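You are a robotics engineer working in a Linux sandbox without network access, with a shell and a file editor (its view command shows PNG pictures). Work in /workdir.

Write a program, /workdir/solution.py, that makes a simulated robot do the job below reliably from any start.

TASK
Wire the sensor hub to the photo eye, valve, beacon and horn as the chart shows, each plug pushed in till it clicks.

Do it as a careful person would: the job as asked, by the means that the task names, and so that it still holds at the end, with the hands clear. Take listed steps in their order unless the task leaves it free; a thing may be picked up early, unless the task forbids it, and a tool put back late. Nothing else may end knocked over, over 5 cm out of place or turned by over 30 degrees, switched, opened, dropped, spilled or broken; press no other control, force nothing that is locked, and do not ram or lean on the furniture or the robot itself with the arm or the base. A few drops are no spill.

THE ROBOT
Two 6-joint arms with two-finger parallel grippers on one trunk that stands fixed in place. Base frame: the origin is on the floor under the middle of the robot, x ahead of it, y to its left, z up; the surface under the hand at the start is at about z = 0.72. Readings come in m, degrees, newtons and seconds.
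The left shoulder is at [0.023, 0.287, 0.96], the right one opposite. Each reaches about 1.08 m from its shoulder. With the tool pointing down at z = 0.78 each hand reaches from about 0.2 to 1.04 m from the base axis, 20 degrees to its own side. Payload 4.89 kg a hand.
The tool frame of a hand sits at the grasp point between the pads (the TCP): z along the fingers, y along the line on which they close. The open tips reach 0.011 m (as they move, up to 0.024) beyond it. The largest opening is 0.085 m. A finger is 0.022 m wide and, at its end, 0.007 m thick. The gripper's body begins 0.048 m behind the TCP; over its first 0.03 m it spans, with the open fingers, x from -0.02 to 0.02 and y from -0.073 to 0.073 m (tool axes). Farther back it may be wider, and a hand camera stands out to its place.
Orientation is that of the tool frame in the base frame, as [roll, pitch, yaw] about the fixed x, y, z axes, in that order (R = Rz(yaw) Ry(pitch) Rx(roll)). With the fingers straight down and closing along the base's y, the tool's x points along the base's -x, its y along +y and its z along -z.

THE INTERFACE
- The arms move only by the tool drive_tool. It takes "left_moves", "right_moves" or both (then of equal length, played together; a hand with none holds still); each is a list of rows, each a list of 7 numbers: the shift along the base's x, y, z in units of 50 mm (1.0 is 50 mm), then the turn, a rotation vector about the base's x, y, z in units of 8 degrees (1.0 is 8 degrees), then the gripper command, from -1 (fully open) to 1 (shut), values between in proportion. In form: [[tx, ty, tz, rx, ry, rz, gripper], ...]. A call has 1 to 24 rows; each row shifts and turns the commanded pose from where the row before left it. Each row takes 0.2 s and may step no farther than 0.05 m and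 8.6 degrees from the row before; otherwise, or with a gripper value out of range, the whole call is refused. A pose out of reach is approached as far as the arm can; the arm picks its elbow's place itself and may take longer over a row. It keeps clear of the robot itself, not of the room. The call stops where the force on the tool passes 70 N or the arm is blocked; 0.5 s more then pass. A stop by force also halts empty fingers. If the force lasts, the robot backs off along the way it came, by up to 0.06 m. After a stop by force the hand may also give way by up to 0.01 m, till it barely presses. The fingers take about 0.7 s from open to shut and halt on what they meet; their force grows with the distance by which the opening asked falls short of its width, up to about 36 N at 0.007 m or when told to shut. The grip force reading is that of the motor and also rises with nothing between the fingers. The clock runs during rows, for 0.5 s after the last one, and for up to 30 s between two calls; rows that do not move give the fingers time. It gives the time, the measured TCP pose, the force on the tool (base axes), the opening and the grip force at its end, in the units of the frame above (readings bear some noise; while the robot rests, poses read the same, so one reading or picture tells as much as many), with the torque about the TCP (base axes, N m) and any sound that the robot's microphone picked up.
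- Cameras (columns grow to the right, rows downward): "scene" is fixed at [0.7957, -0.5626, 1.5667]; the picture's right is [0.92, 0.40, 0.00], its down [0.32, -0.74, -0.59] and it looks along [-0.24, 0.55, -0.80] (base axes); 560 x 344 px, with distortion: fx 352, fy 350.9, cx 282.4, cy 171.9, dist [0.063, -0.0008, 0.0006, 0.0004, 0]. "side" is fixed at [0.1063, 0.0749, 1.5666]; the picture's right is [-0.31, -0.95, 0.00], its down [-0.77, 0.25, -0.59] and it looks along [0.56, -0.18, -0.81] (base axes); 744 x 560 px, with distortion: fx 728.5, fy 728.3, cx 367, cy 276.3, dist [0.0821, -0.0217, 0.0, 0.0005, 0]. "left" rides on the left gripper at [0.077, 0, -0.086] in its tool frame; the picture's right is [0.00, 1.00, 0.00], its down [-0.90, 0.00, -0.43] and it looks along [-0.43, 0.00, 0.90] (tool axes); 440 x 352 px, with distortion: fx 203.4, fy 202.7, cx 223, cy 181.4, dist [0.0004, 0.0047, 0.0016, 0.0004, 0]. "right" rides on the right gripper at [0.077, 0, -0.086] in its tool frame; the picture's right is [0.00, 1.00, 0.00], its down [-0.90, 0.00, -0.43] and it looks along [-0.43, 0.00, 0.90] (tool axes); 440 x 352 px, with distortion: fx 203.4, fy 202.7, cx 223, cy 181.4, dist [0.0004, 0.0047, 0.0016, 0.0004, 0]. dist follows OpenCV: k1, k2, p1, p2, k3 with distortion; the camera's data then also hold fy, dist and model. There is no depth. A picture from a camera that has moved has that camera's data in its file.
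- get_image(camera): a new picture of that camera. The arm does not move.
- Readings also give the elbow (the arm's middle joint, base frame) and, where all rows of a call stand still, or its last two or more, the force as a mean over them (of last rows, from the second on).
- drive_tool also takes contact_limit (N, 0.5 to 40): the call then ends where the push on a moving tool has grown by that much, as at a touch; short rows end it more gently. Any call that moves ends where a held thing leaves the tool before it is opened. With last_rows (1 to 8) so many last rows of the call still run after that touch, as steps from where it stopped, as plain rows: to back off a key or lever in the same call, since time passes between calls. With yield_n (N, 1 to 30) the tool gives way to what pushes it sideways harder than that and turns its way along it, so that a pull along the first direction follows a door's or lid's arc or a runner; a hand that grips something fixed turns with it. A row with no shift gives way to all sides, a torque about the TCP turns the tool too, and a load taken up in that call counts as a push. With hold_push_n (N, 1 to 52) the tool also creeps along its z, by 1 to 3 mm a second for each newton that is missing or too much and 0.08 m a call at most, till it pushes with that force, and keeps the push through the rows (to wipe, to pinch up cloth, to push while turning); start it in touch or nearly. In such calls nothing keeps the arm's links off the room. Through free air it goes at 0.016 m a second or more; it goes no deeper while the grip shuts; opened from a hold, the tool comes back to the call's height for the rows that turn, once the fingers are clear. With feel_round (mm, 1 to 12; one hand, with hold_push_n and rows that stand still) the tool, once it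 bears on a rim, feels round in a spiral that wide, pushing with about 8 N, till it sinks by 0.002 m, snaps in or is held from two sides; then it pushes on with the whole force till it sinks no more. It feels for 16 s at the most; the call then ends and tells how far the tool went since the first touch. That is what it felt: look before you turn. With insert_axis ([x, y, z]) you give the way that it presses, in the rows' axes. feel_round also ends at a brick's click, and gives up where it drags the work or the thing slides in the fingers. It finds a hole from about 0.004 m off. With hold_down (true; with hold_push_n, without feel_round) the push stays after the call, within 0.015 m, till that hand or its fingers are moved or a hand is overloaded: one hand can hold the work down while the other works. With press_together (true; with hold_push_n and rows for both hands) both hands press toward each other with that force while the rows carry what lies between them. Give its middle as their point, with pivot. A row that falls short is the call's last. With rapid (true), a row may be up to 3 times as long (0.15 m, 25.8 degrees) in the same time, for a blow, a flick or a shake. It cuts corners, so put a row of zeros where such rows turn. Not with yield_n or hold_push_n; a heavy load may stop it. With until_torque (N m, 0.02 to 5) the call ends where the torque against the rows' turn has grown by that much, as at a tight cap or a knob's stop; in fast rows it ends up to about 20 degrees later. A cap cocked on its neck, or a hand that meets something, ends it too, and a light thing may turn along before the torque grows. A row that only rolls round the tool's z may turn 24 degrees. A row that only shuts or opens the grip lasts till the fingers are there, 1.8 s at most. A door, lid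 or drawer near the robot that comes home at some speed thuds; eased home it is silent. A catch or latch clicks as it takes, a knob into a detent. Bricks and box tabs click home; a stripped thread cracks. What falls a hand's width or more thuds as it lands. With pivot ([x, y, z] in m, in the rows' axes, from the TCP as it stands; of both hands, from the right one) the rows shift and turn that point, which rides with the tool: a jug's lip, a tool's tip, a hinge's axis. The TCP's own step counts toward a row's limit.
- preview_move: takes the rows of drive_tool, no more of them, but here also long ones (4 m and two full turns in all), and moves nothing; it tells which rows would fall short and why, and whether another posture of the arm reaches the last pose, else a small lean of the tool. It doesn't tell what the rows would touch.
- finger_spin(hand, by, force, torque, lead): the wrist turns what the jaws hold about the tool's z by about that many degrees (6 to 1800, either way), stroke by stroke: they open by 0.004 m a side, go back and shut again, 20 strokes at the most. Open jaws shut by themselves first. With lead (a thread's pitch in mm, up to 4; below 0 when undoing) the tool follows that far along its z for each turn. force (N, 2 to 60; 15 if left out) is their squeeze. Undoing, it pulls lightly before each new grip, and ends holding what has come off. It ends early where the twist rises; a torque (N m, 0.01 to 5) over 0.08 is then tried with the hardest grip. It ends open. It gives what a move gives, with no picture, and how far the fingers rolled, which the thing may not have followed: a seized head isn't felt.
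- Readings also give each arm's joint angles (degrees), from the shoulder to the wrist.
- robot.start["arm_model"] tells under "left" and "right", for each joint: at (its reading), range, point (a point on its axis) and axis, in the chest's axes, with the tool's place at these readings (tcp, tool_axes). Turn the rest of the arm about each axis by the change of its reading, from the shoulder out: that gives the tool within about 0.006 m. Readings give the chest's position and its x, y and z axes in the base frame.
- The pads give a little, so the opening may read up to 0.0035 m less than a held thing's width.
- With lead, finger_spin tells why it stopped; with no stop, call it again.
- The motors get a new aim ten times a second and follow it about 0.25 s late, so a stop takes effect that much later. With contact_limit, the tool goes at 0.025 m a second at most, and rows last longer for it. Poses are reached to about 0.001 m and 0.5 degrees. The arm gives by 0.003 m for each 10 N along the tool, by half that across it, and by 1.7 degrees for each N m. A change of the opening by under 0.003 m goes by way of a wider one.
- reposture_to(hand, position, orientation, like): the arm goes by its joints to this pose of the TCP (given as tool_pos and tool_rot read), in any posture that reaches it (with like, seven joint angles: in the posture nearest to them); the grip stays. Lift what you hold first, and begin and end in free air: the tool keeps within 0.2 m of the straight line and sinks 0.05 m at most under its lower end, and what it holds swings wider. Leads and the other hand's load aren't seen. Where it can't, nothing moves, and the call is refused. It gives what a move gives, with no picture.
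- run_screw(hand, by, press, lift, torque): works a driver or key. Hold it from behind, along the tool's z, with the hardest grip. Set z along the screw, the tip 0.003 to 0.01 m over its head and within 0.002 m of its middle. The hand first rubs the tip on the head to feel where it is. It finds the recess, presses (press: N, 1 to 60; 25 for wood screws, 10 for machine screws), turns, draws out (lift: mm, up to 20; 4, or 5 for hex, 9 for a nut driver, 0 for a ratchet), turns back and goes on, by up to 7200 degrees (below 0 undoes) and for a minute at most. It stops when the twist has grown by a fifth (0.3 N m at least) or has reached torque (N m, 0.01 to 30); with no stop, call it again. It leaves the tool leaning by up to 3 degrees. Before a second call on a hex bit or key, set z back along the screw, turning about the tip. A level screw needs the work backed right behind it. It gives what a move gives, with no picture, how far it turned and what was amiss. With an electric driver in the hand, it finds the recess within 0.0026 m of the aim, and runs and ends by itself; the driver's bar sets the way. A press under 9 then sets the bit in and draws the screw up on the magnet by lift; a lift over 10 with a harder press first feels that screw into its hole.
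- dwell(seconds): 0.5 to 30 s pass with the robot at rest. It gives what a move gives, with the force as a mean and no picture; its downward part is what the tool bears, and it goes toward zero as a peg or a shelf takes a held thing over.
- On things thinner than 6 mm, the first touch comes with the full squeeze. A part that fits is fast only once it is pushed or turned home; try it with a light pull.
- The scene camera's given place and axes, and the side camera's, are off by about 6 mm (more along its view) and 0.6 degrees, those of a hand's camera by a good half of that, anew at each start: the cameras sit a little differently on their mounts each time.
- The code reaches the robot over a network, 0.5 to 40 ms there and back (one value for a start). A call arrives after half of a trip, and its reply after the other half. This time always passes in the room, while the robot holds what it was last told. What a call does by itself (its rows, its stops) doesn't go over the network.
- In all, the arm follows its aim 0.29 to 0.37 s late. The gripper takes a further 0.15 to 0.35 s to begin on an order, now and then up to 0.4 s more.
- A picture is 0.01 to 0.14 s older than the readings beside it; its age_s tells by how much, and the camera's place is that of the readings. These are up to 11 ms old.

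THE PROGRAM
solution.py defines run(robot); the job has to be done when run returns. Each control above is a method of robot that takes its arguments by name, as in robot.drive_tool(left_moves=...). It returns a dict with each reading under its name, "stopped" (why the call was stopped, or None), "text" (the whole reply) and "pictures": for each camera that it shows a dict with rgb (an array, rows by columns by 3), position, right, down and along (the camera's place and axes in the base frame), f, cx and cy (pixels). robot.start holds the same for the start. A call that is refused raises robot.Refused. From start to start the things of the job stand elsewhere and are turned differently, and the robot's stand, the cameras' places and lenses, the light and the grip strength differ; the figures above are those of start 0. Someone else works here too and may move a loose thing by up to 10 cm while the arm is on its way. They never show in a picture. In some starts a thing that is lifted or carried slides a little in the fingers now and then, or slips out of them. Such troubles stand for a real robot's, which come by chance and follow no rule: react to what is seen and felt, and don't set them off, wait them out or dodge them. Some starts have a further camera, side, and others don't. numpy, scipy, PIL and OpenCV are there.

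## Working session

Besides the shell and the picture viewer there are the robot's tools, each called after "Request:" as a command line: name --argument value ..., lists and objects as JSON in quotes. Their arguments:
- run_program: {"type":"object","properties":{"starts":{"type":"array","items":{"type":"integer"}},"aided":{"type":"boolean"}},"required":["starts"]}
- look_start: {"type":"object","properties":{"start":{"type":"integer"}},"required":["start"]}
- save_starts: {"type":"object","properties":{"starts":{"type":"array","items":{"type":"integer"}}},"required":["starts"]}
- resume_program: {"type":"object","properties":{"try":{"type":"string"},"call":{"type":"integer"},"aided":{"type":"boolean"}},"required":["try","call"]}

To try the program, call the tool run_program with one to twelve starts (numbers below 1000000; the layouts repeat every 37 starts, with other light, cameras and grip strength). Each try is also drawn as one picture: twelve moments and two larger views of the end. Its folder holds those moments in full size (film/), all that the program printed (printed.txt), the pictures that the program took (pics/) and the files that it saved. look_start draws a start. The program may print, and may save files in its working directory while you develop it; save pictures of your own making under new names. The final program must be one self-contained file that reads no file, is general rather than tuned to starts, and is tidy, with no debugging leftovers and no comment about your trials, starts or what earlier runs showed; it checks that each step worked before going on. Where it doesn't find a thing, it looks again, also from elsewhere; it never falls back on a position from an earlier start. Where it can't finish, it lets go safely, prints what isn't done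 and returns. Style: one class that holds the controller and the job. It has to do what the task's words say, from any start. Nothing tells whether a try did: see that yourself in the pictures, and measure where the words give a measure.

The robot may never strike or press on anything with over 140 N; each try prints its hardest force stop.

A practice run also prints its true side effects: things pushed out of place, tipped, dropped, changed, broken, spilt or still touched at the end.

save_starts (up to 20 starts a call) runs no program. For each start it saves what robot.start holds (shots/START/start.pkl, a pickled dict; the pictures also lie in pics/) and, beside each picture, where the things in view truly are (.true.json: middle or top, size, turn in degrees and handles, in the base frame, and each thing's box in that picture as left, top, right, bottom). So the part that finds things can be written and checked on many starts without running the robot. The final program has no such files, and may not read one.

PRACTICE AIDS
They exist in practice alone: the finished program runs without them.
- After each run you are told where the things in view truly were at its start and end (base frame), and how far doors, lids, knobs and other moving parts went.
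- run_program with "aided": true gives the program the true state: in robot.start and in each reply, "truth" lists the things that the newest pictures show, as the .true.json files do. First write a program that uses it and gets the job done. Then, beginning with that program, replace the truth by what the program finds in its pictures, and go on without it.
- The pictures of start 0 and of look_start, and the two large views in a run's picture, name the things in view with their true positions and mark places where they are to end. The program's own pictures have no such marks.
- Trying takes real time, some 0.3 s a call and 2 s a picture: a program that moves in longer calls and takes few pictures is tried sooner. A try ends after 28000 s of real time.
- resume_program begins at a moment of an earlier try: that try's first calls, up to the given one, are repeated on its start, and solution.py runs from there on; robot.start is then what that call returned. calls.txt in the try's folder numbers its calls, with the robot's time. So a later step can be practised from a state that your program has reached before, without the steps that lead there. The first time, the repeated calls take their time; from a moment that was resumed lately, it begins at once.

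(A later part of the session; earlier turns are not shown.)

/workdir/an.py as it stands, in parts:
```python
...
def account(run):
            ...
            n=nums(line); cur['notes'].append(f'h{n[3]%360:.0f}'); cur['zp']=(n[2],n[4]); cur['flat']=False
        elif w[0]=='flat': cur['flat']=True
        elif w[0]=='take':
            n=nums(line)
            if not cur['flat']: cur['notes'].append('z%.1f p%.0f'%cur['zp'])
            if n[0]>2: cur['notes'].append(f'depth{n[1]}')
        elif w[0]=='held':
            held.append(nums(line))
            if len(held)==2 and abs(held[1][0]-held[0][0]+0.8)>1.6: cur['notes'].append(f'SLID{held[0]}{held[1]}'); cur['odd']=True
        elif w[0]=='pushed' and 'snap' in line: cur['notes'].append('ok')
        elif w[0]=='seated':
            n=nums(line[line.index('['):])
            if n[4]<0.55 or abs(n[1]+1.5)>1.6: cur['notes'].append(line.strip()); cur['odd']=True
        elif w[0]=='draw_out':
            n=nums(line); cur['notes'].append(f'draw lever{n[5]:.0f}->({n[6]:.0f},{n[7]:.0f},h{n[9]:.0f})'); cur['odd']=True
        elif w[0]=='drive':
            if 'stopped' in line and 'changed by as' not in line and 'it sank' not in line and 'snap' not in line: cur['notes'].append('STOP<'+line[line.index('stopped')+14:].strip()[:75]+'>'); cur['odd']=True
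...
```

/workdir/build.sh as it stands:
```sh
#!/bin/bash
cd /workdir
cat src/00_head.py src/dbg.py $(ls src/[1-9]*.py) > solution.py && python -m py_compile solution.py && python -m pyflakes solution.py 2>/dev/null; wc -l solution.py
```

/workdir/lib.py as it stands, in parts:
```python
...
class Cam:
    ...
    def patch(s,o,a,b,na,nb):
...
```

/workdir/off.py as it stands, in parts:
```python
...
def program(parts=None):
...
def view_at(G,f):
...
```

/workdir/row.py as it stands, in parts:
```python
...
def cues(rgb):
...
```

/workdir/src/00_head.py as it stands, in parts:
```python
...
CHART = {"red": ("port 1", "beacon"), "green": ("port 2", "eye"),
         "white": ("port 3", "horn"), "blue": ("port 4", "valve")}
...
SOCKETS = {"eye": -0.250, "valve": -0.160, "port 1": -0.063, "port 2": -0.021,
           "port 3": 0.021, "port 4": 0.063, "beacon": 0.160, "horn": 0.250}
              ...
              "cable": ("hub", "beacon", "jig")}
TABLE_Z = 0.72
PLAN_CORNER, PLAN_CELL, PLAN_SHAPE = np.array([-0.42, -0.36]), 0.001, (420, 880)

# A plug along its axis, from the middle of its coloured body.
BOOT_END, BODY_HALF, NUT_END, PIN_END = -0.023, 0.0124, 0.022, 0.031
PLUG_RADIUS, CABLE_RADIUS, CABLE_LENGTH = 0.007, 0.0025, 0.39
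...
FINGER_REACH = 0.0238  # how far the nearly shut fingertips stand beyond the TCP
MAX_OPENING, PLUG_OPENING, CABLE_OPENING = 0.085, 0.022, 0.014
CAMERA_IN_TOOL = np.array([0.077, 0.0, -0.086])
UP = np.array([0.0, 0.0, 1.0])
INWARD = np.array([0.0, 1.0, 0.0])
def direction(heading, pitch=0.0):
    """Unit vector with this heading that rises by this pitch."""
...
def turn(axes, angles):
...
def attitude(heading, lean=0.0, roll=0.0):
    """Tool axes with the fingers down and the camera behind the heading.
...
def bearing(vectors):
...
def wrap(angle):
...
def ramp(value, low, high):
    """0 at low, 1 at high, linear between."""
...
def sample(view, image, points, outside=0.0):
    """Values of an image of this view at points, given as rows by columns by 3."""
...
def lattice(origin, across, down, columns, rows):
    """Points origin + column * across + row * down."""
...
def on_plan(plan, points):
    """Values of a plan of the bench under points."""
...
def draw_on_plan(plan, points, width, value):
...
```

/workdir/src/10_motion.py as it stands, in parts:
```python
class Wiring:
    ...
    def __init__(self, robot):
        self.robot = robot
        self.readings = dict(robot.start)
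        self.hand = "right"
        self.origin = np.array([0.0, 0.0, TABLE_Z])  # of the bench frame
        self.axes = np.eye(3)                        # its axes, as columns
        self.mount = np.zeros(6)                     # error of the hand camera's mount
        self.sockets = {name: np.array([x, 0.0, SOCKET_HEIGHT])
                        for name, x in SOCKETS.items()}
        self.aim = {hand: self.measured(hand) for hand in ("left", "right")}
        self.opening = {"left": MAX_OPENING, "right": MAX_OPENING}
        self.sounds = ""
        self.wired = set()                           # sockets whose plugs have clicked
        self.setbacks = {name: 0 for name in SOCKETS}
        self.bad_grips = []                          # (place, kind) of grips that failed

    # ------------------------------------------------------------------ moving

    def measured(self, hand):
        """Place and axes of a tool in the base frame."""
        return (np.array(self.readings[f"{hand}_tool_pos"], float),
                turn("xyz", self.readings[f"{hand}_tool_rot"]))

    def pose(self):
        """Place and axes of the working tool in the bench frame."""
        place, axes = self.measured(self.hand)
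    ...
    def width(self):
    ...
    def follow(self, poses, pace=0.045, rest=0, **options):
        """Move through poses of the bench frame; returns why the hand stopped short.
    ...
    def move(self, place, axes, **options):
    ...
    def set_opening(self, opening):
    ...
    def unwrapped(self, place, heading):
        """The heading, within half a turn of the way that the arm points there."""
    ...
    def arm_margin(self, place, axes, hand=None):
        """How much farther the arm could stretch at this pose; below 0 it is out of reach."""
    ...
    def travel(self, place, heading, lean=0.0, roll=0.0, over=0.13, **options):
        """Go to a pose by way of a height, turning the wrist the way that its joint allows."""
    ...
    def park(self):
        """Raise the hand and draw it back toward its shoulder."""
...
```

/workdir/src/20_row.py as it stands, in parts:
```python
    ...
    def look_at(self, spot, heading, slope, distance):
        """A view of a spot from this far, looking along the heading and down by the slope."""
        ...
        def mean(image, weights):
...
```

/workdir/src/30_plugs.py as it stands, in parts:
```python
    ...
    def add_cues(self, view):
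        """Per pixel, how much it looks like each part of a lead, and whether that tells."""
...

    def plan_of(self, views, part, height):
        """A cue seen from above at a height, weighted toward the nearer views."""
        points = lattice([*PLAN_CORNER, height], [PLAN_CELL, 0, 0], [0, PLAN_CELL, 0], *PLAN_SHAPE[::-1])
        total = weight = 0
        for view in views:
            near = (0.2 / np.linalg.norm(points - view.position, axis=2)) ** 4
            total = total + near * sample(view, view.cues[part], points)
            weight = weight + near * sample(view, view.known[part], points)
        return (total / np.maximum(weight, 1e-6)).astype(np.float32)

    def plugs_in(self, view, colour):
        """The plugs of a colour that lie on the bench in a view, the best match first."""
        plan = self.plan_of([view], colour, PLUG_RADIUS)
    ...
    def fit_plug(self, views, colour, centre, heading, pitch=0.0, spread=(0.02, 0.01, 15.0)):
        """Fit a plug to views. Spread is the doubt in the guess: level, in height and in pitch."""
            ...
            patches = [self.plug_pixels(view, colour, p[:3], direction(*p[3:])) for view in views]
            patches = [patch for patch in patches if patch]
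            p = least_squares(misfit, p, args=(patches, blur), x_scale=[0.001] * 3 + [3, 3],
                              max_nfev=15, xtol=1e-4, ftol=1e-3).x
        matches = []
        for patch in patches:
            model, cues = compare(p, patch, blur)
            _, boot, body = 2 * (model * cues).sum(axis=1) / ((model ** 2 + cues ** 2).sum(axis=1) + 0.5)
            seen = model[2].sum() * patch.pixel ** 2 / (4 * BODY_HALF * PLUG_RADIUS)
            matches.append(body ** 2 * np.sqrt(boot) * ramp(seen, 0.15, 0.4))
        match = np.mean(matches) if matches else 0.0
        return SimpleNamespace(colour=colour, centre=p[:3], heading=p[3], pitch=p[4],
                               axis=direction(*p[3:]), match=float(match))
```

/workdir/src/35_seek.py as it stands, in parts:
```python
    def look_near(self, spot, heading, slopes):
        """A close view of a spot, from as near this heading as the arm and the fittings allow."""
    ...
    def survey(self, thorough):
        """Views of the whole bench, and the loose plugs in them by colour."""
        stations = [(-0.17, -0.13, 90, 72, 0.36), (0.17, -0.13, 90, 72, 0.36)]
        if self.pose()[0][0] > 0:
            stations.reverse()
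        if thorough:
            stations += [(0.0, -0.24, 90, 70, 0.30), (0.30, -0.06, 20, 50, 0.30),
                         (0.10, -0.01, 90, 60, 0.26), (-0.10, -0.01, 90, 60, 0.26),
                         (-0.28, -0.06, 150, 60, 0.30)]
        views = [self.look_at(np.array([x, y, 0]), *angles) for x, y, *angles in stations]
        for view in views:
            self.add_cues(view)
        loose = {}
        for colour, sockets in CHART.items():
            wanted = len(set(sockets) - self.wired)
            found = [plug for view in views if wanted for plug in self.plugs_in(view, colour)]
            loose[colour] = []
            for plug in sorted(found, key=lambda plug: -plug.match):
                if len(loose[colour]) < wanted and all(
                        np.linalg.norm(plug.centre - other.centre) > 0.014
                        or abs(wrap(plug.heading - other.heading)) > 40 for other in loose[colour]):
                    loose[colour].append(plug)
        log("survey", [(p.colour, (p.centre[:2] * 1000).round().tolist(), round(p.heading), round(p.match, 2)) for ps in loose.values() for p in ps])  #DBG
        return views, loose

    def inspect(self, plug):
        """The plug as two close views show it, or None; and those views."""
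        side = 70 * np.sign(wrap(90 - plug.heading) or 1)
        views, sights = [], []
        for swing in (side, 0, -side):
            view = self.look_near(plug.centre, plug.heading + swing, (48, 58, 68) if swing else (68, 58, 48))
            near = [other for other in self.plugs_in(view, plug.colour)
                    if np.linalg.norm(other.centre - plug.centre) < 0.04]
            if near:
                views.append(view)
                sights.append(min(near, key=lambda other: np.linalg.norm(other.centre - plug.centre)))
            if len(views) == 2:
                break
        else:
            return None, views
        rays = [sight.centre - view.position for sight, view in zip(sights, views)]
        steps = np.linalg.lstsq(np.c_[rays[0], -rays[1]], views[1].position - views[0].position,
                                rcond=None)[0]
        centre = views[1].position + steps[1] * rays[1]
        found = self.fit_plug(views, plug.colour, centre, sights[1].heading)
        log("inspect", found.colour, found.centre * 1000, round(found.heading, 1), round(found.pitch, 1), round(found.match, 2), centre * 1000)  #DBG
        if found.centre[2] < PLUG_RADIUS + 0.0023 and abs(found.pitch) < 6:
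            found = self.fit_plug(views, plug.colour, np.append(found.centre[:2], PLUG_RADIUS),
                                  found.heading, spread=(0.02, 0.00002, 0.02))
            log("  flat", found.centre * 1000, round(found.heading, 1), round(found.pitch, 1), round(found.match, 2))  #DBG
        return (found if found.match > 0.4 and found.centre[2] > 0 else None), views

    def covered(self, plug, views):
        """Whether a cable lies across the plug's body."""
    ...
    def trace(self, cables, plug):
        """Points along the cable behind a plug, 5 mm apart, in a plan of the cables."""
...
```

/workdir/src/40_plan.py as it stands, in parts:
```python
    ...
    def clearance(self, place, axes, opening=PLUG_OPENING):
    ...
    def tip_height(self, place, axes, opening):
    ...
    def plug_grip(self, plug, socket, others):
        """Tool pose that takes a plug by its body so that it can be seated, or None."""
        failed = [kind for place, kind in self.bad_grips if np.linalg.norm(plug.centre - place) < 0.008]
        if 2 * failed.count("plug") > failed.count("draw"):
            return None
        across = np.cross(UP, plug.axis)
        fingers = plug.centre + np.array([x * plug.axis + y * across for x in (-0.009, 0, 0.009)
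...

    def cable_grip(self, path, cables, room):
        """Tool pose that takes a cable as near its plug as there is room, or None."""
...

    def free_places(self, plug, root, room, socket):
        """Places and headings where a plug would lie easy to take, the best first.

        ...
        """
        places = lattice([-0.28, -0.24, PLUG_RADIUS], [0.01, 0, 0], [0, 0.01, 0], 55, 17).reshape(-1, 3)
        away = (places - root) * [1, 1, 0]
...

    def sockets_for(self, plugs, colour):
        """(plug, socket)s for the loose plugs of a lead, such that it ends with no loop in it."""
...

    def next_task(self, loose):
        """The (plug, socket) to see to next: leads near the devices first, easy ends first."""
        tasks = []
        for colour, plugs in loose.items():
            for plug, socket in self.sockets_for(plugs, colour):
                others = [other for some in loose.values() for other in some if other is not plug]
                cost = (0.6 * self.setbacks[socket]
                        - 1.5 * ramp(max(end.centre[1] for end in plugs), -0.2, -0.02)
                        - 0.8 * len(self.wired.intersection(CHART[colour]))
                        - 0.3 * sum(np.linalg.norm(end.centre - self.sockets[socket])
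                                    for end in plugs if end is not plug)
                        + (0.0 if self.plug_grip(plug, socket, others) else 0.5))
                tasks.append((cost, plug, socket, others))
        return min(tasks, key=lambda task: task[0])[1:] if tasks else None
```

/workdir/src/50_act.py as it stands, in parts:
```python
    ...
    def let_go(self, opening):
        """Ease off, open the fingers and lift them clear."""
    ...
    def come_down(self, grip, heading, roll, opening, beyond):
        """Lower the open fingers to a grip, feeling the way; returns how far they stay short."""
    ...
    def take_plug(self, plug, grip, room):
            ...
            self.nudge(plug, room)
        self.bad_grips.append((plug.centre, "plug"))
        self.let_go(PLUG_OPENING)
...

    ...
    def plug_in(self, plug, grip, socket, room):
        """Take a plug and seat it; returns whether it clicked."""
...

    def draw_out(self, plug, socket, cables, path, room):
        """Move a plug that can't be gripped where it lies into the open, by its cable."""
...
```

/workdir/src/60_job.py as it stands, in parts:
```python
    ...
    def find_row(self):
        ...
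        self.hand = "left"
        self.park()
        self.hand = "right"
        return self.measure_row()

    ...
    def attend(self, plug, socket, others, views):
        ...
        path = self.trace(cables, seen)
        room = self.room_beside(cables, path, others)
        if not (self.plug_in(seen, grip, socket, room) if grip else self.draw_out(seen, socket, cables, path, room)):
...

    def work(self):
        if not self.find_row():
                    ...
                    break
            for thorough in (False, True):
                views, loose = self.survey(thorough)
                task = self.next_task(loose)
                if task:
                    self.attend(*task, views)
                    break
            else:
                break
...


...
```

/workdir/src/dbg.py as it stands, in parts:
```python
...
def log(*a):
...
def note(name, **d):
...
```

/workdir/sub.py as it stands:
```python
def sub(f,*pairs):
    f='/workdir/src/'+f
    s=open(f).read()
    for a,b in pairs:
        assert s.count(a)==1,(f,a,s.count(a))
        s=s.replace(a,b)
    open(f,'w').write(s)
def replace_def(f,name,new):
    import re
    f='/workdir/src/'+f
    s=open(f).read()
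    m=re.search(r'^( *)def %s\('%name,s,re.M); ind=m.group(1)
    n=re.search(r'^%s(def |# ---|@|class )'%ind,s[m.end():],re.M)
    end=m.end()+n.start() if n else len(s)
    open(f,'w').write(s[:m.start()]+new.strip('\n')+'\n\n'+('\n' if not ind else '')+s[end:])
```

View /tmp/b.png

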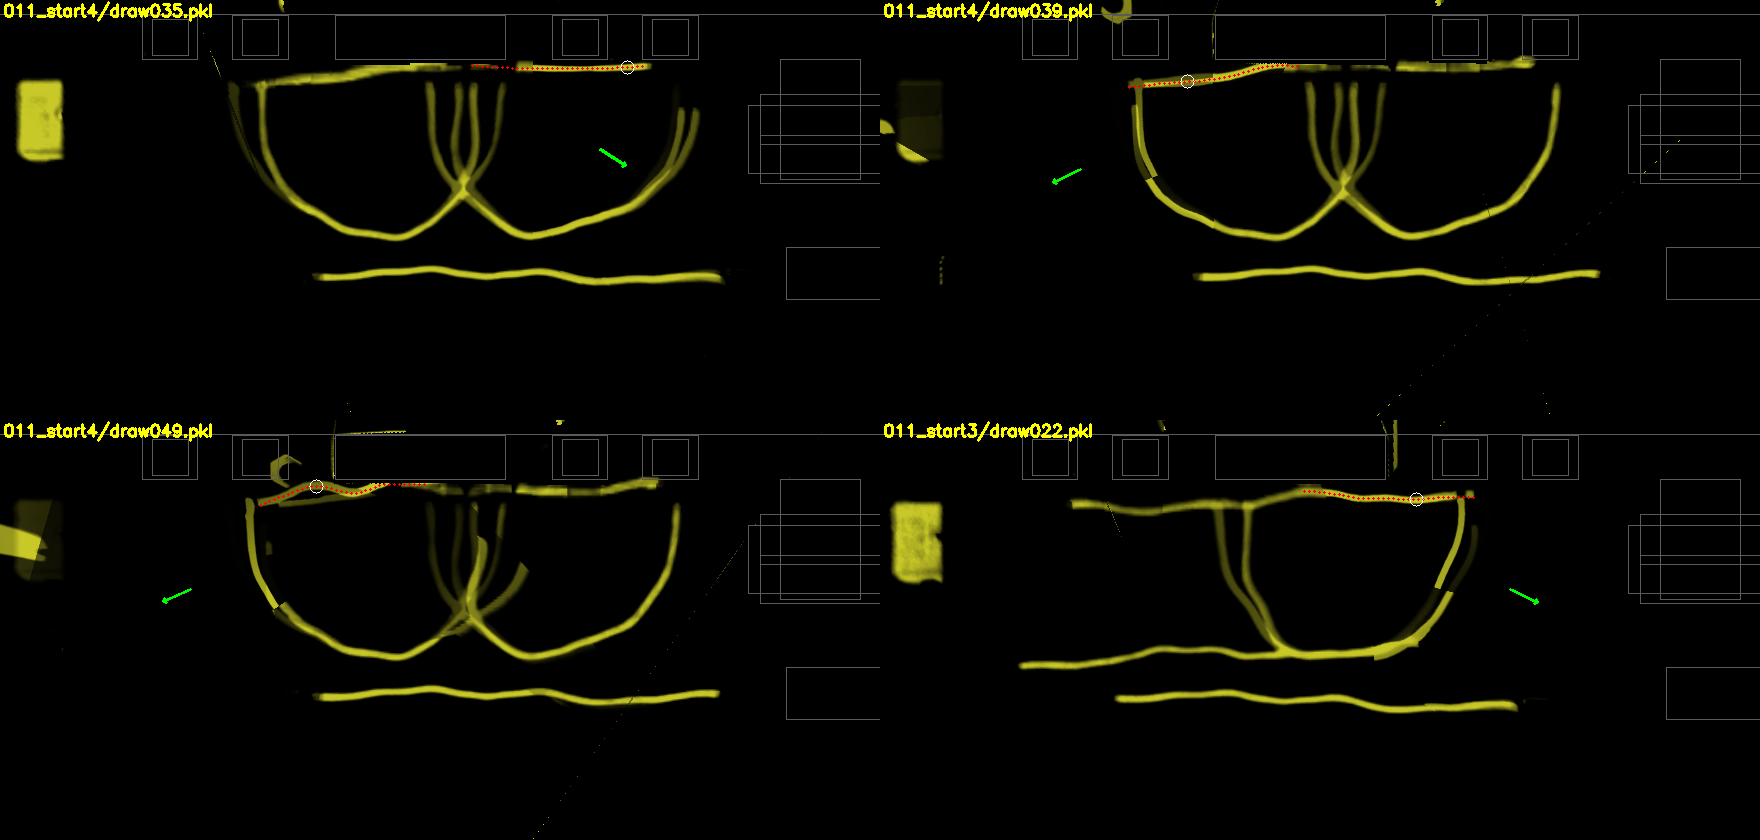

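View /tmp/a.png

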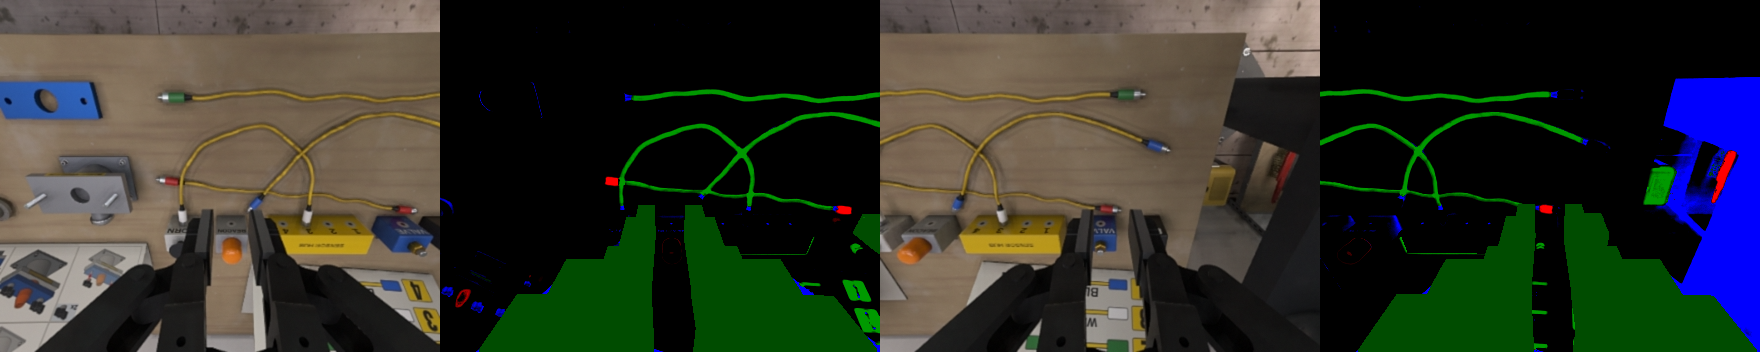

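```bash
cd /workdir && python - <<'EOF'
from sub import *
sub('00_head.py',('TABLE_Z = 0.72\n','TABLE_Z = 0.72\nTABLE_CORNER = np.array([-0.36, -0.30])  # its left and its front edge\n'))
sub('10_motion.py',('''        self.bad_grips = []                          # (place, kind) of grips that failed
''','''        self.attempts = []                           # (place, kind) of what has failed there
'''),
('''    # ------------------------------------------------------------------ moving
''','''    def tried(self, kind, place, within=0.01):
        """How often this kind of step has failed near a place."""
        return sum(kind == other and np.linalg.norm((place - spot)[:2]) < within
                   for spot, other in self.attempts)

    # ------------------------------------------------------------------ moving
'''))
replace_def('30_plugs.py','plan_of','''
    def plan_of(self, views, part, height):
        """A cue seen from above at a height, weighted toward the near and steep views."""
        points = lattice([*PLAN_CORNER, height], [PLAN_CELL, 0, 0], [0, PLAN_CELL, 0], *PLAN_SHAPE[::-1])
        total = weight = 0
        for view in views:
            distance = np.linalg.norm(points - view.position, axis=2)
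            trust = (0.2 / distance) ** 4 * (view.position[2] / distance) ** 8
            total = total + trust * sample(view, view.cues[part], points)
            weight = weight + trust * sample(view, view.known[part], points)
        return (total / np.maximum(weight, 1e-12)).astype(np.float32)
''')
sub('30_plugs.py',('''            seen = model[2].sum() * patch.pixel ** 2 / (4 * BODY_HALF * PLUG_RADIUS)
            matches.append(body ** 2 * np.sqrt(boot) * ramp(seen, 0.15, 0.4))
''','''            _, boot_seen, seen = model.sum(axis=1) * patch.pixel ** 2 / (4 * BODY_HALF * PLUG_RADIUS)
            boot = max(boot, 0.5 * ramp(boot_seen, 0.08, 0.03))
            matches.append(body ** 2 * np.sqrt(boot) * ramp(seen, 0.15, 0.4))
'''))
sub('35_seek.py',('''            loose[colour] = []
''','''            for plug in found:
                plug.match -= 0.15 * self.tried("look", plug.centre, 0.015)
            loose[colour] = []
'''),('''                if len(loose[colour]) < wanted and all(''','''                if len(loose[colour]) < wanted and plug.match > 0.4 and all('''))
replace_def('35_seek.py','inspect','''
    def inspect(self, plug):
        """The plug as close views show it, whether two of them agree on it, and those views."""
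        side = 70 * np.sign(wrap(90 - plug.heading) or 1)
        views, sights = [], []
        for swing in (side, 0, -side):
            views.append(self.look_near(plug.centre, plug.heading + swing,
                                        (48, 58, 68) if swing else (68, 58, 48)))
            near = [(np.linalg.norm(other.centre - plug.centre), other, views[-1])
                    for other in self.plugs_in(views[-1], plug.colour)]
            sights += [sight[1:] for sight in sorted(near, key=lambda sight: sight[0])[:1] if sight[0] < 0.04]
            if len(sights) == 2:
                break
        else:
            return (sights[0][0] if sights else plug), False, views
        (first, one), (second, two) = sights
        rays = first.centre - one.position, second.centre - two.position
        steps = np.linalg.lstsq(np.c_[rays[0], -rays[1]], two.position - one.position, rcond=None)[0]
        found = self.fit_plug([one, two], plug.colour, two.position + steps[1] * rays[1], second.heading)
        log("inspect", found.colour, found.centre * 1000, round(found.heading, 1), round(found.pitch, 1), round(found.match, 2))  #DBG
        if found.centre[2] < PLUG_RADIUS + (0.0032 if plug.colour == "white" else 0.0023) and abs(found.pitch) < 8:
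            found = self.fit_plug([one, two], plug.colour, np.append(found.centre[:2], PLUG_RADIUS),
                                  found.heading, spread=(0.02, 0.00002, 0.02))
            log("  flat", found.centre * 1000, round(found.heading, 1), round(found.pitch, 1), round(found.match, 2))  #DBG
        return (found, True, views) if found.match > 0.4 else (second, False, views)
''')
replace_def('35_seek.py','room_beside','''
    def lead_of(self, plug, views, others):
        """The cable behind a plug: its path, and plans of all cables and of the room beside it."""
        cables = self.plan_of(views, "cable", 0.003)
        path = self.trace(cables, plug)
        taken = (cables > 0.4).astype(np.uint8)
        draw_on_plan(taken, path, 0.009, 0)
        taken = cv2.morphologyEx(taken, cv2.MORPH_OPEN, np.ones((2, 2), np.uint8))
        for other in others:
            draw_on_plan(taken, other.centre + np.outer([-0.018, 0.022], other.axis), 0.014, 1)
        room = cv2.distanceTransform(1 - taken, cv2.DIST_L2, 5) * PLAN_CELL
        return SimpleNamespace(path=path, cables=cables, room=room)

    def overhang(self, views):
        """A stand-in plug where a cable runs over an edge of the table, or None."""
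        cables = cv2.GaussianBlur(self.plan_of(views, "cable", 0.003), (0, 0), 1)
        corner = np.append(TABLE_CORNER + 0.008, 0)
        best = (0.5, None, None)
        for outward, edge in ((270, lattice(corner, [0.002, 0, 0], 0, 380, 1)[0]),
                              (180, lattice(corner, [0, 0.002, 0], 0, 160, 1)[0])):
            for heading in range(outward - 70, outward + 71, 5):
                stretches = edge[:, None] - np.outer(np.linspace(0, 0.035, 8), direction(heading))
                scores = on_plan(cables, stretches).mean(axis=1)
                if scores.max() > best[0]:
                    best = (scores.max(), edge[scores.argmax()], heading)
        _, spot, heading = best
        if spot is None:
            return None
        return SimpleNamespace(centre=spot - BOOT_END * direction(heading), heading=heading,
                               axis=direction(heading))
''')
sub('40_plan.py',('''        failed = [kind for place, kind in self.bad_grips if np.linalg.norm(plug.centre - place) < 0.008]
        if 2 * failed.count("plug") > failed.count("draw"):
''','''        if 2 * self.tried("take", plug.centre, 0.008) > self.tried("draw", plug.centre, 0.008):
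'''))
replace_def('40_plan.py','cable_grip','''
    def cable_grip(self, lead):
        """Tool pose that takes a cable as near its plug as there is room, or None."""
        options = []
        for index in np.arange(3, len(lead.path) - 3, 0.25):
            first = int(index)
            spot = lead.path[first] + (index - first) * (lead.path[first + 1] - lead.path[first])
            stretch = lead.path[first - 2:first + 3]
            if on_plan(lead.cables, stretch).mean() < 0.3:
                continue
            cost = (0.005 * index + 0.15 * ramp(on_plan(lead.room, stretch).min(), 0.016, 0.004)
                    + 0.1 * self.tried("cable", spot, 0.012))
            along = bearing(stretch[0] - stretch[-1])
            options += [(cost + 0.001 * (lean + abs(skew)) + 0.0001 * flip, index, spot, along,
                         along + flip + skew, lean)
                        for flip, skew, lean in product((0, 180), (0, 8, -8, 16, -16, 26, -26), (0, 8, 15))]
        best = None
        for cost, index, spot, along, heading, lean in sorted(options, key=lambda option: option[0]):
            if best and cost > best.cost:
                break
            axes = attitude(heading, lean)
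            place = spot - (FINGER_REACH - CABLE_RADIUS) * axes[:, 2]
            place[2] -= self.tip_height(place, axes, CABLE_OPENING)
            if min(self.arm_margin(place, axes), self.arm_margin(place + 0.1 * UP, axes)) > 0.008:
                gap = self.clearance(place, axes, CABLE_OPENING)
                cost += 0.08 * ramp(gap, 0.005, 0.002)
                if gap > 0.002 and (best is None or cost < best.cost):
                    best = SimpleNamespace(place=place, axes=axes, heading=heading, lean=lean, spot=spot,
                                           along=along, lever=0.005 * index - BOOT_END, cost=cost)
        return best

    def trapped_length(self, plug, lead, grip):
        """How much of a lead, from its pin on, must slide to get out from under seated plugs."""
        line = np.vstack([plug.centre + np.outer(np.arange(PIN_END, BOOT_END, -0.005), plug.axis), lead.path])
        line = line[:int((grip.lever + PIN_END) / 0.005)]
        under = [index for index, (x, y, _) in enumerate(line)
                 if y > -0.07 and any(abs(x - SOCKETS[name]) < 0.01 for name in self.wired)]
        return 0.005 * max(under) + 0.01 if under else 0.0
''')
sub('40_plan.py',('def free_places(self, plug, root, room, socket):','def free_places(self, plug, root, room):'),
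('[0, 0.01, 0], 55, 17)','[0, 0.01, 0], 55, 15)'))
replace_def('40_plan.py','next_task','''
    def next_task(self, loose):
        """The plug to see to next, its socket, the other plugs and whether it is only in the way.

        Leads near the devices come first, since seated plugs would trap them.
        """
        tasks = []
        for colour, ends in loose.items():
            for plug, socket in self.sockets_for(ends, colour):
                others = [other for some in loose.values() for other in some if other is not plug]
                free = self.plug_grip(plug, socket, others) is not None
                cost = (0.6 * self.setbacks[socket] + (0.0 if free else 0.5)
                        - 5.0 * ramp(max(end.centre[1] for end in ends), -0.2, 0.0)
                        - 1.5 * ramp((plug.centre[:2] - TABLE_CORNER).min(), 0.06, 0.03)
                        - 0.8 * len(self.wired.intersection(CHART[colour]))
                        - 0.3 * sum(np.linalg.norm(end.centre - self.sockets[socket])
                                    for end in ends if end is not plug))
                tasks.append(SimpleNamespace(cost=cost, plug=plug, socket=socket, others=others,
                                             free=free, aside=False))
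        tasks.sort(key=lambda task: task.cost)
        for task in tasks[1:] if tasks and tasks[0].free else ():
            x, y, _ = task.plug.centre
            if abs(x - SOCKETS[tasks[0].socket]) < 0.05 and y > -0.07 and self.setbacks[task.socket] < 2:
                task.aside = True
                return task
        return tasks[0] if tasks else None
''')
sub('50_act.py',('self.bad_grips.append((plug.centre, "plug"))','self.attempts.append((plug.centre, "take"))'))
replace_def('50_act.py','draw_out','''
    def take_cable(self, grip):
        """Grip a cable; returns whether it is between the fingers."""
        if self.come_down(grip, grip.heading, 0, CABLE_OPENING, 0.0015) < 0.004:
            self.set_opening(0.0)
        if 0.002 < self.width() < 0.0075:
            return True
        log("  cable width", self.width(), self.pose()[0] * 1000)  #DBG
        self.attempts.append((grip.spot, "cable"))
        self.let_go(CABLE_OPENING)
        return False

    def lay_cable(self, grip, goal=None):
        """Set the held cable down at a pose, or else where the hand is, and let go."""
        place, axes = goal or self.pose()
        self.move(np.append(place[:2], grip.place[2] + 0.004), axes, contact_limit=4, pace=0.01)
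        self.let_go(CABLE_OPENING)

    def free_stroke(self, grip, heading, length):
        """How far the hand can go from a cable grip along a heading, just over the table."""
        for stroke in np.arange(0.005, length + 0.005, 0.005):
            place = grip.place + 0.006 * UP + stroke * direction(heading)
            if (self.clearance(place, grip.axes, CABLE_OPENING) < 0.0025
                    or self.arm_margin(place, grip.axes) < 0.005):
                return stroke - 0.005
        return length

    def slide_out(self, grip, length):
        """Pull a cable along the table, so that its plug passes under the seated ones."""
        strokes = [(self.free_stroke(grip, grip.along + 180 + swing, length), swing) for swing in range(-80, 81, 10)]
        stroke, swing = max(strokes, key=lambda way: way[0] * (1 - abs(way[1]) / 200
                                                               - 0.3 * direction(grip.along + 180 + way[1])[1]))
        log("slide_out", grip.spot * 1000, round(grip.lever * 1000), round(length * 1000), round(stroke * 1000), swing)  #DBG
        if not self.take_cable(grip):
            return False
        place = self.pose()[0] + 0.006 * UP
        stopped = self.follow([(place, grip.axes), (place + stroke * direction(grip.along + 180 + swing), grip.axes)],
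                              contact_limit=5, pace=0.01)
        self.lay_cable(grip)
        if stopped or stroke < 0.02:
            self.attempts.append((grip.spot, "cable"))
        return not stopped

    def draw_out(self, plug, lead):
        """Move a plug that can't be taken where it lies into the open, by its cable."""
        self.attempts.append((plug.centre, "draw"))
        grip = self.cable_grip(lead)
        if grip is None:
            log("no cable grip")  #DBG
            return False
        note("draw", cables=lead.cables, path=lead.path, grip=grip)  #DBG
        trapped = self.trapped_length(plug, lead, grip)
        if trapped:
            return self.slide_out(grip, trapped + 0.03)
        for centre, heading in self.free_places(plug, lead.path[-1], lead.room):
            swing = wrap(heading - grip.along)
            axes = turn("z", swing) @ grip.axes
            goal = centre * [1, 1, 0] - grip.lever * direction(heading) + turn("z", swing) @ (grip.place - grip.spot)
            stroke = 0.4 * grip.lever * direction(heading)
            turned = self.unwrapped(goal, grip.heading + swing) - self.unwrapped(grip.place, grip.heading)
            if (abs(turned) < 150 and self.arm_margin(goal + stroke + 0.1 * UP, axes) > 0.005
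                    and min(self.clearance(goal + step, axes, CABLE_OPENING) for step in (0, stroke)) > 0.004):
                break
        else:
            return self.slide_out(grip, 0.08)
        note("draw", cables=lead.cables, path=lead.path, grip=grip, centre=centre, heading=heading, goal=goal)  #DBG
        log("draw_out", grip.spot * 1000, round(grip.heading), grip.lean, round(grip.lever * 1000), "to", centre * 1000, round(heading))  #DBG
        if not self.take_cable(grip):
            return False
        place = self.pose()[0] + 0.006 * UP
        back = place - self.free_stroke(grip, grip.along + 180, 0.05) * direction(grip.along)
        high = grip.place[2] + np.clip(0.02 + 0.5 * grip.lever, 0.045, 0.1)
        start, end = (np.append(point[:2], high) for point in (back, goal + stroke))
        if min(self.clearance(start + part * (end - start), turn("z", part * swing) @ grip.axes, CABLE_OPENING)
               for part in np.linspace(0, 1, 12)) < 0.003:
            start[2] = end[2] = high = 0.125
        stopped = (self.follow([(point, grip.axes) for point in (place, back, start)], contact_limit=5, pace=0.02)
                   or self.travel(end, grip.heading + swing, grip.lean, over=high, contact_limit=5))
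        if stopped:
            self.attempts.append((grip.spot, "cable"))
        self.lay_cable(grip, None if stopped else (goal, axes))
        return not stopped

    def haul_in(self, views, loose):
        """Bring a lead that hangs over the table's edge back onto it; returns whether one was seen."""
        end = self.overhang(views)
        if end is None or any(np.linalg.norm(plug.centre - end.centre) < 0.05
                              for plugs in loose.values() for plug in plugs):
            return False
        views = views + [self.look_near(end.centre - 0.06 * end.axis, end.heading, (68, 58, 48))]
        lead = self.lead_of(self.overhang(views) or end, views, [])
        grip = self.cable_grip(lead)
        log("haul_in", end.centre * 1000, end.heading, grip and grip.spot * 1000)  #DBG
        if grip is None or not self.take_cable(grip):
            return True
        places = lattice([-0.22, -0.17, grip.place[2]], [0.02, 0, 0], [0, 0.02, 0], 22, 4).reshape(-1, 3)
        root = lead.path[-1]
        goal = max(places, key=lambda place: min(np.linalg.norm(place - end.centre), 0.24)
                   - abs(np.linalg.norm(place - root) - 0.8 * np.linalg.norm(grip.spot - root)))
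        poses = [(np.append((grip.place + part * (goal - grip.place))[:2], high), grip.axes)
                 for part, high in ((0.0, 0.04), (0.25, 0.15), (0.6, 0.15), (1.0, 0.07))]
        self.follow(poses, contact_limit=5, pace=0.02)
        self.lay_cable(grip)
        return True
''')
replace_def('60_job.py','attend','''
    def attend(self, task, views):
        """Seat a plug, or else bring it where it can be taken."""
        log("TASK", task.plug.colour, task.socket, "aside" * task.aside, task.plug.centre * 1000)  #DBG
        plug, sure, close = self.inspect(task.plug)
        lead = self.lead_of(plug, views + close, task.others)
        grip = None
        if not sure:
            log("unsure", plug.centre * 1000, round(plug.heading), round(plug.match, 2))  #DBG
            self.attempts.append((task.plug.centre, "look"))
        elif not task.aside and not self.covered(plug, close):
            grip = self.plug_grip(plug, task.socket, task.others)
        if not (self.plug_in(plug, grip, task.socket, lead.room) if grip else self.draw_out(plug, lead)):
            self.setbacks[task.socket] += 1
            log("SETBACK")  #DBG
        elif not grip:
            self.setbacks[task.socket] += 0.25
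''')
sub('60_job.py',('''                if task:
                    self.attend(*task, views)
                    break
''','''                lost = len(SOCKETS) - len(self.wired) - sum(map(len, loose.values()))
                if lost and self.haul_in(views, loose):
                    break
                if task and (thorough or not lost):
                    self.attend(task, views)
                    break
'''))
EOF
sed -i "s/abs(held\[1\]\[0\]-held\[0\]\[0\]+0.8)>1.6/abs(held[1][0]-held[0][0])>2.2/" an.py
./build.sh; python t_dbg.py 011_start9 red 19 | cut -c1-150; cat > t_over.py <<'EOF'
from off import *
G=program(); vs=[]
for k in (53,54):
    job,v=view_at(G,f'runs/011_start0/view{k:03d}.pkl'); job.add_cues(v); vs.append(v)
e=job.overhang(vs); print(e); lead=job.lead_of(e,vs,[]); print(job.cable_grip(lead))
for s in (1,3,4,6,7,8,9):
    vs=[]
    for k in (7,8):
        job,v=view_at(G,f'runs/011_start{s}/view{k:03d}.pkl'); job.add_cues(v); vs.append(v)
    print(s,job.overhang(vs))
EOF
python t_over.py
```

```text
1279 solution.py
  cand red [269. -77.   7.] 0 1.47 0.62
  cand red [-172.   -17.5    7. ] 170 2.26 0.78
19 [ 172.9 -241.6  337.6] [(array([-167.8,  -17.5,    7. ]), 172, 0.78), (array([268.5, -77.1,   6.9]), -5, 0.62)]
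namespace(centre=array([-0.02986646, -0.31361293,  0.        ]), heading=250, axis=array([-0.34202014, -0.93969262,  0.        ]))
namespace(place=array([-0.01271883, -0.2687955 ,  0.0239853 ]), axes=array([[ 0.20791169,  0.9781476 ,  0.        ],
       [ 0.9781476 , -0.20791169,  0.        ],
       [ 0.        ,  0.        , -1.        ]]), heading=np.float64(-102.00000000000009), lean=0, spot=array([-0.01271883, -0.2687955 ,  0.        ]), along=np.float64(-110.00000000000009), lever=np.float64(0.048), cost=np.float64(0.033))
1 None
3 None
4 None
6 None
7 None
8 None
9 None
```

```bash
cd /workdir && python - <<'EOF'
from sub import *
replace_def('35_seek.py','survey','''
    def survey(self, stations):
        """Views of the bench from stations (x, y, heading, slope, distance), the nearer end first."""
        x = self.pose()[0][0]
        views = [self.look_at(np.array([*station[:2], 0]), *station[2:])
                 for station in sorted(stations, reverse=bool(x > 0))]
        for view in views:
            self.add_cues(view)
        return views

    def loose_in(self, views):
        """The plugs that are not yet seated, by colour."""
        loose = {}
        for colour, sockets in CHART.items():
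            wanted = len(set(sockets) - self.wired)
            found = [plug for view in views if wanted for plug in self.plugs_in(view, colour)]
            for plug in found:
                plug.match -= 0.15 * self.tried("look", plug.centre, 0.015)
            loose[colour] = []
            for plug in sorted(found, key=lambda plug: -plug.match):
                if len(loose[colour]) < wanted and plug.match > 0.4 and all(
                        np.linalg.norm(plug.centre - other.centre) > 0.014
                        or abs(wrap(plug.heading - other.heading)) > 40 for other in loose[colour]):
                    loose[colour].append(plug)
        log("survey", [(p.colour, (p.centre[:2] * 1000).round().tolist(), round(p.heading), round(p.match, 2)) for ps in loose.values() for p in ps])  #DBG
        return loose
''')
sub('00_head.py',('UP = np.array','''# Views of the bench: the spot (x, y), the camera's heading, its slope and its distance.
OVERVIEWS = [(-0.17, -0.12, 90, 72, 0.36), (0.17, -0.12, 90, 72, 0.36)]
SEARCH_VIEWS = [(-0.28, -0.06, 150, 60, 0.30), (-0.10, -0.01, 90, 60, 0.26), (0.0, -0.24, 90, 70, 0.30),
                (0.10, -0.01, 90, 60, 0.26), (0.30, -0.06, 20, 50, 0.30)]
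UP = np.array'''))
s=open('src/60_job.py').read()
a=s.index('            for thorough in'); b=s.index('        self.park()\n        missing')
s=s[:a]+'''            if not self.advance():
                break
'''+s[b:]
s=s.replace('''    def work(self):''','''    def advance(self):
        """Look over the bench and do the next step; returns whether there was one to do."""
        views = []
        for stations in (OVERVIEWS, SEARCH_VIEWS):
            views += self.survey(stations)
            loose = self.loose_in(views)
            if len(self.wired) + sum(map(len, loose.values())) == len(SOCKETS):
                break
            log("lost")  #DBG
            if self.haul_in(views, loose):
                return True
        task = self.next_task(loose)
        if task:
            self.attend(task, views)
        return task is not None

    def work(self):''')
open('src/60_job.py','w').write(s)
EOF
./build.sh
```

```text
1289 solution.py
```

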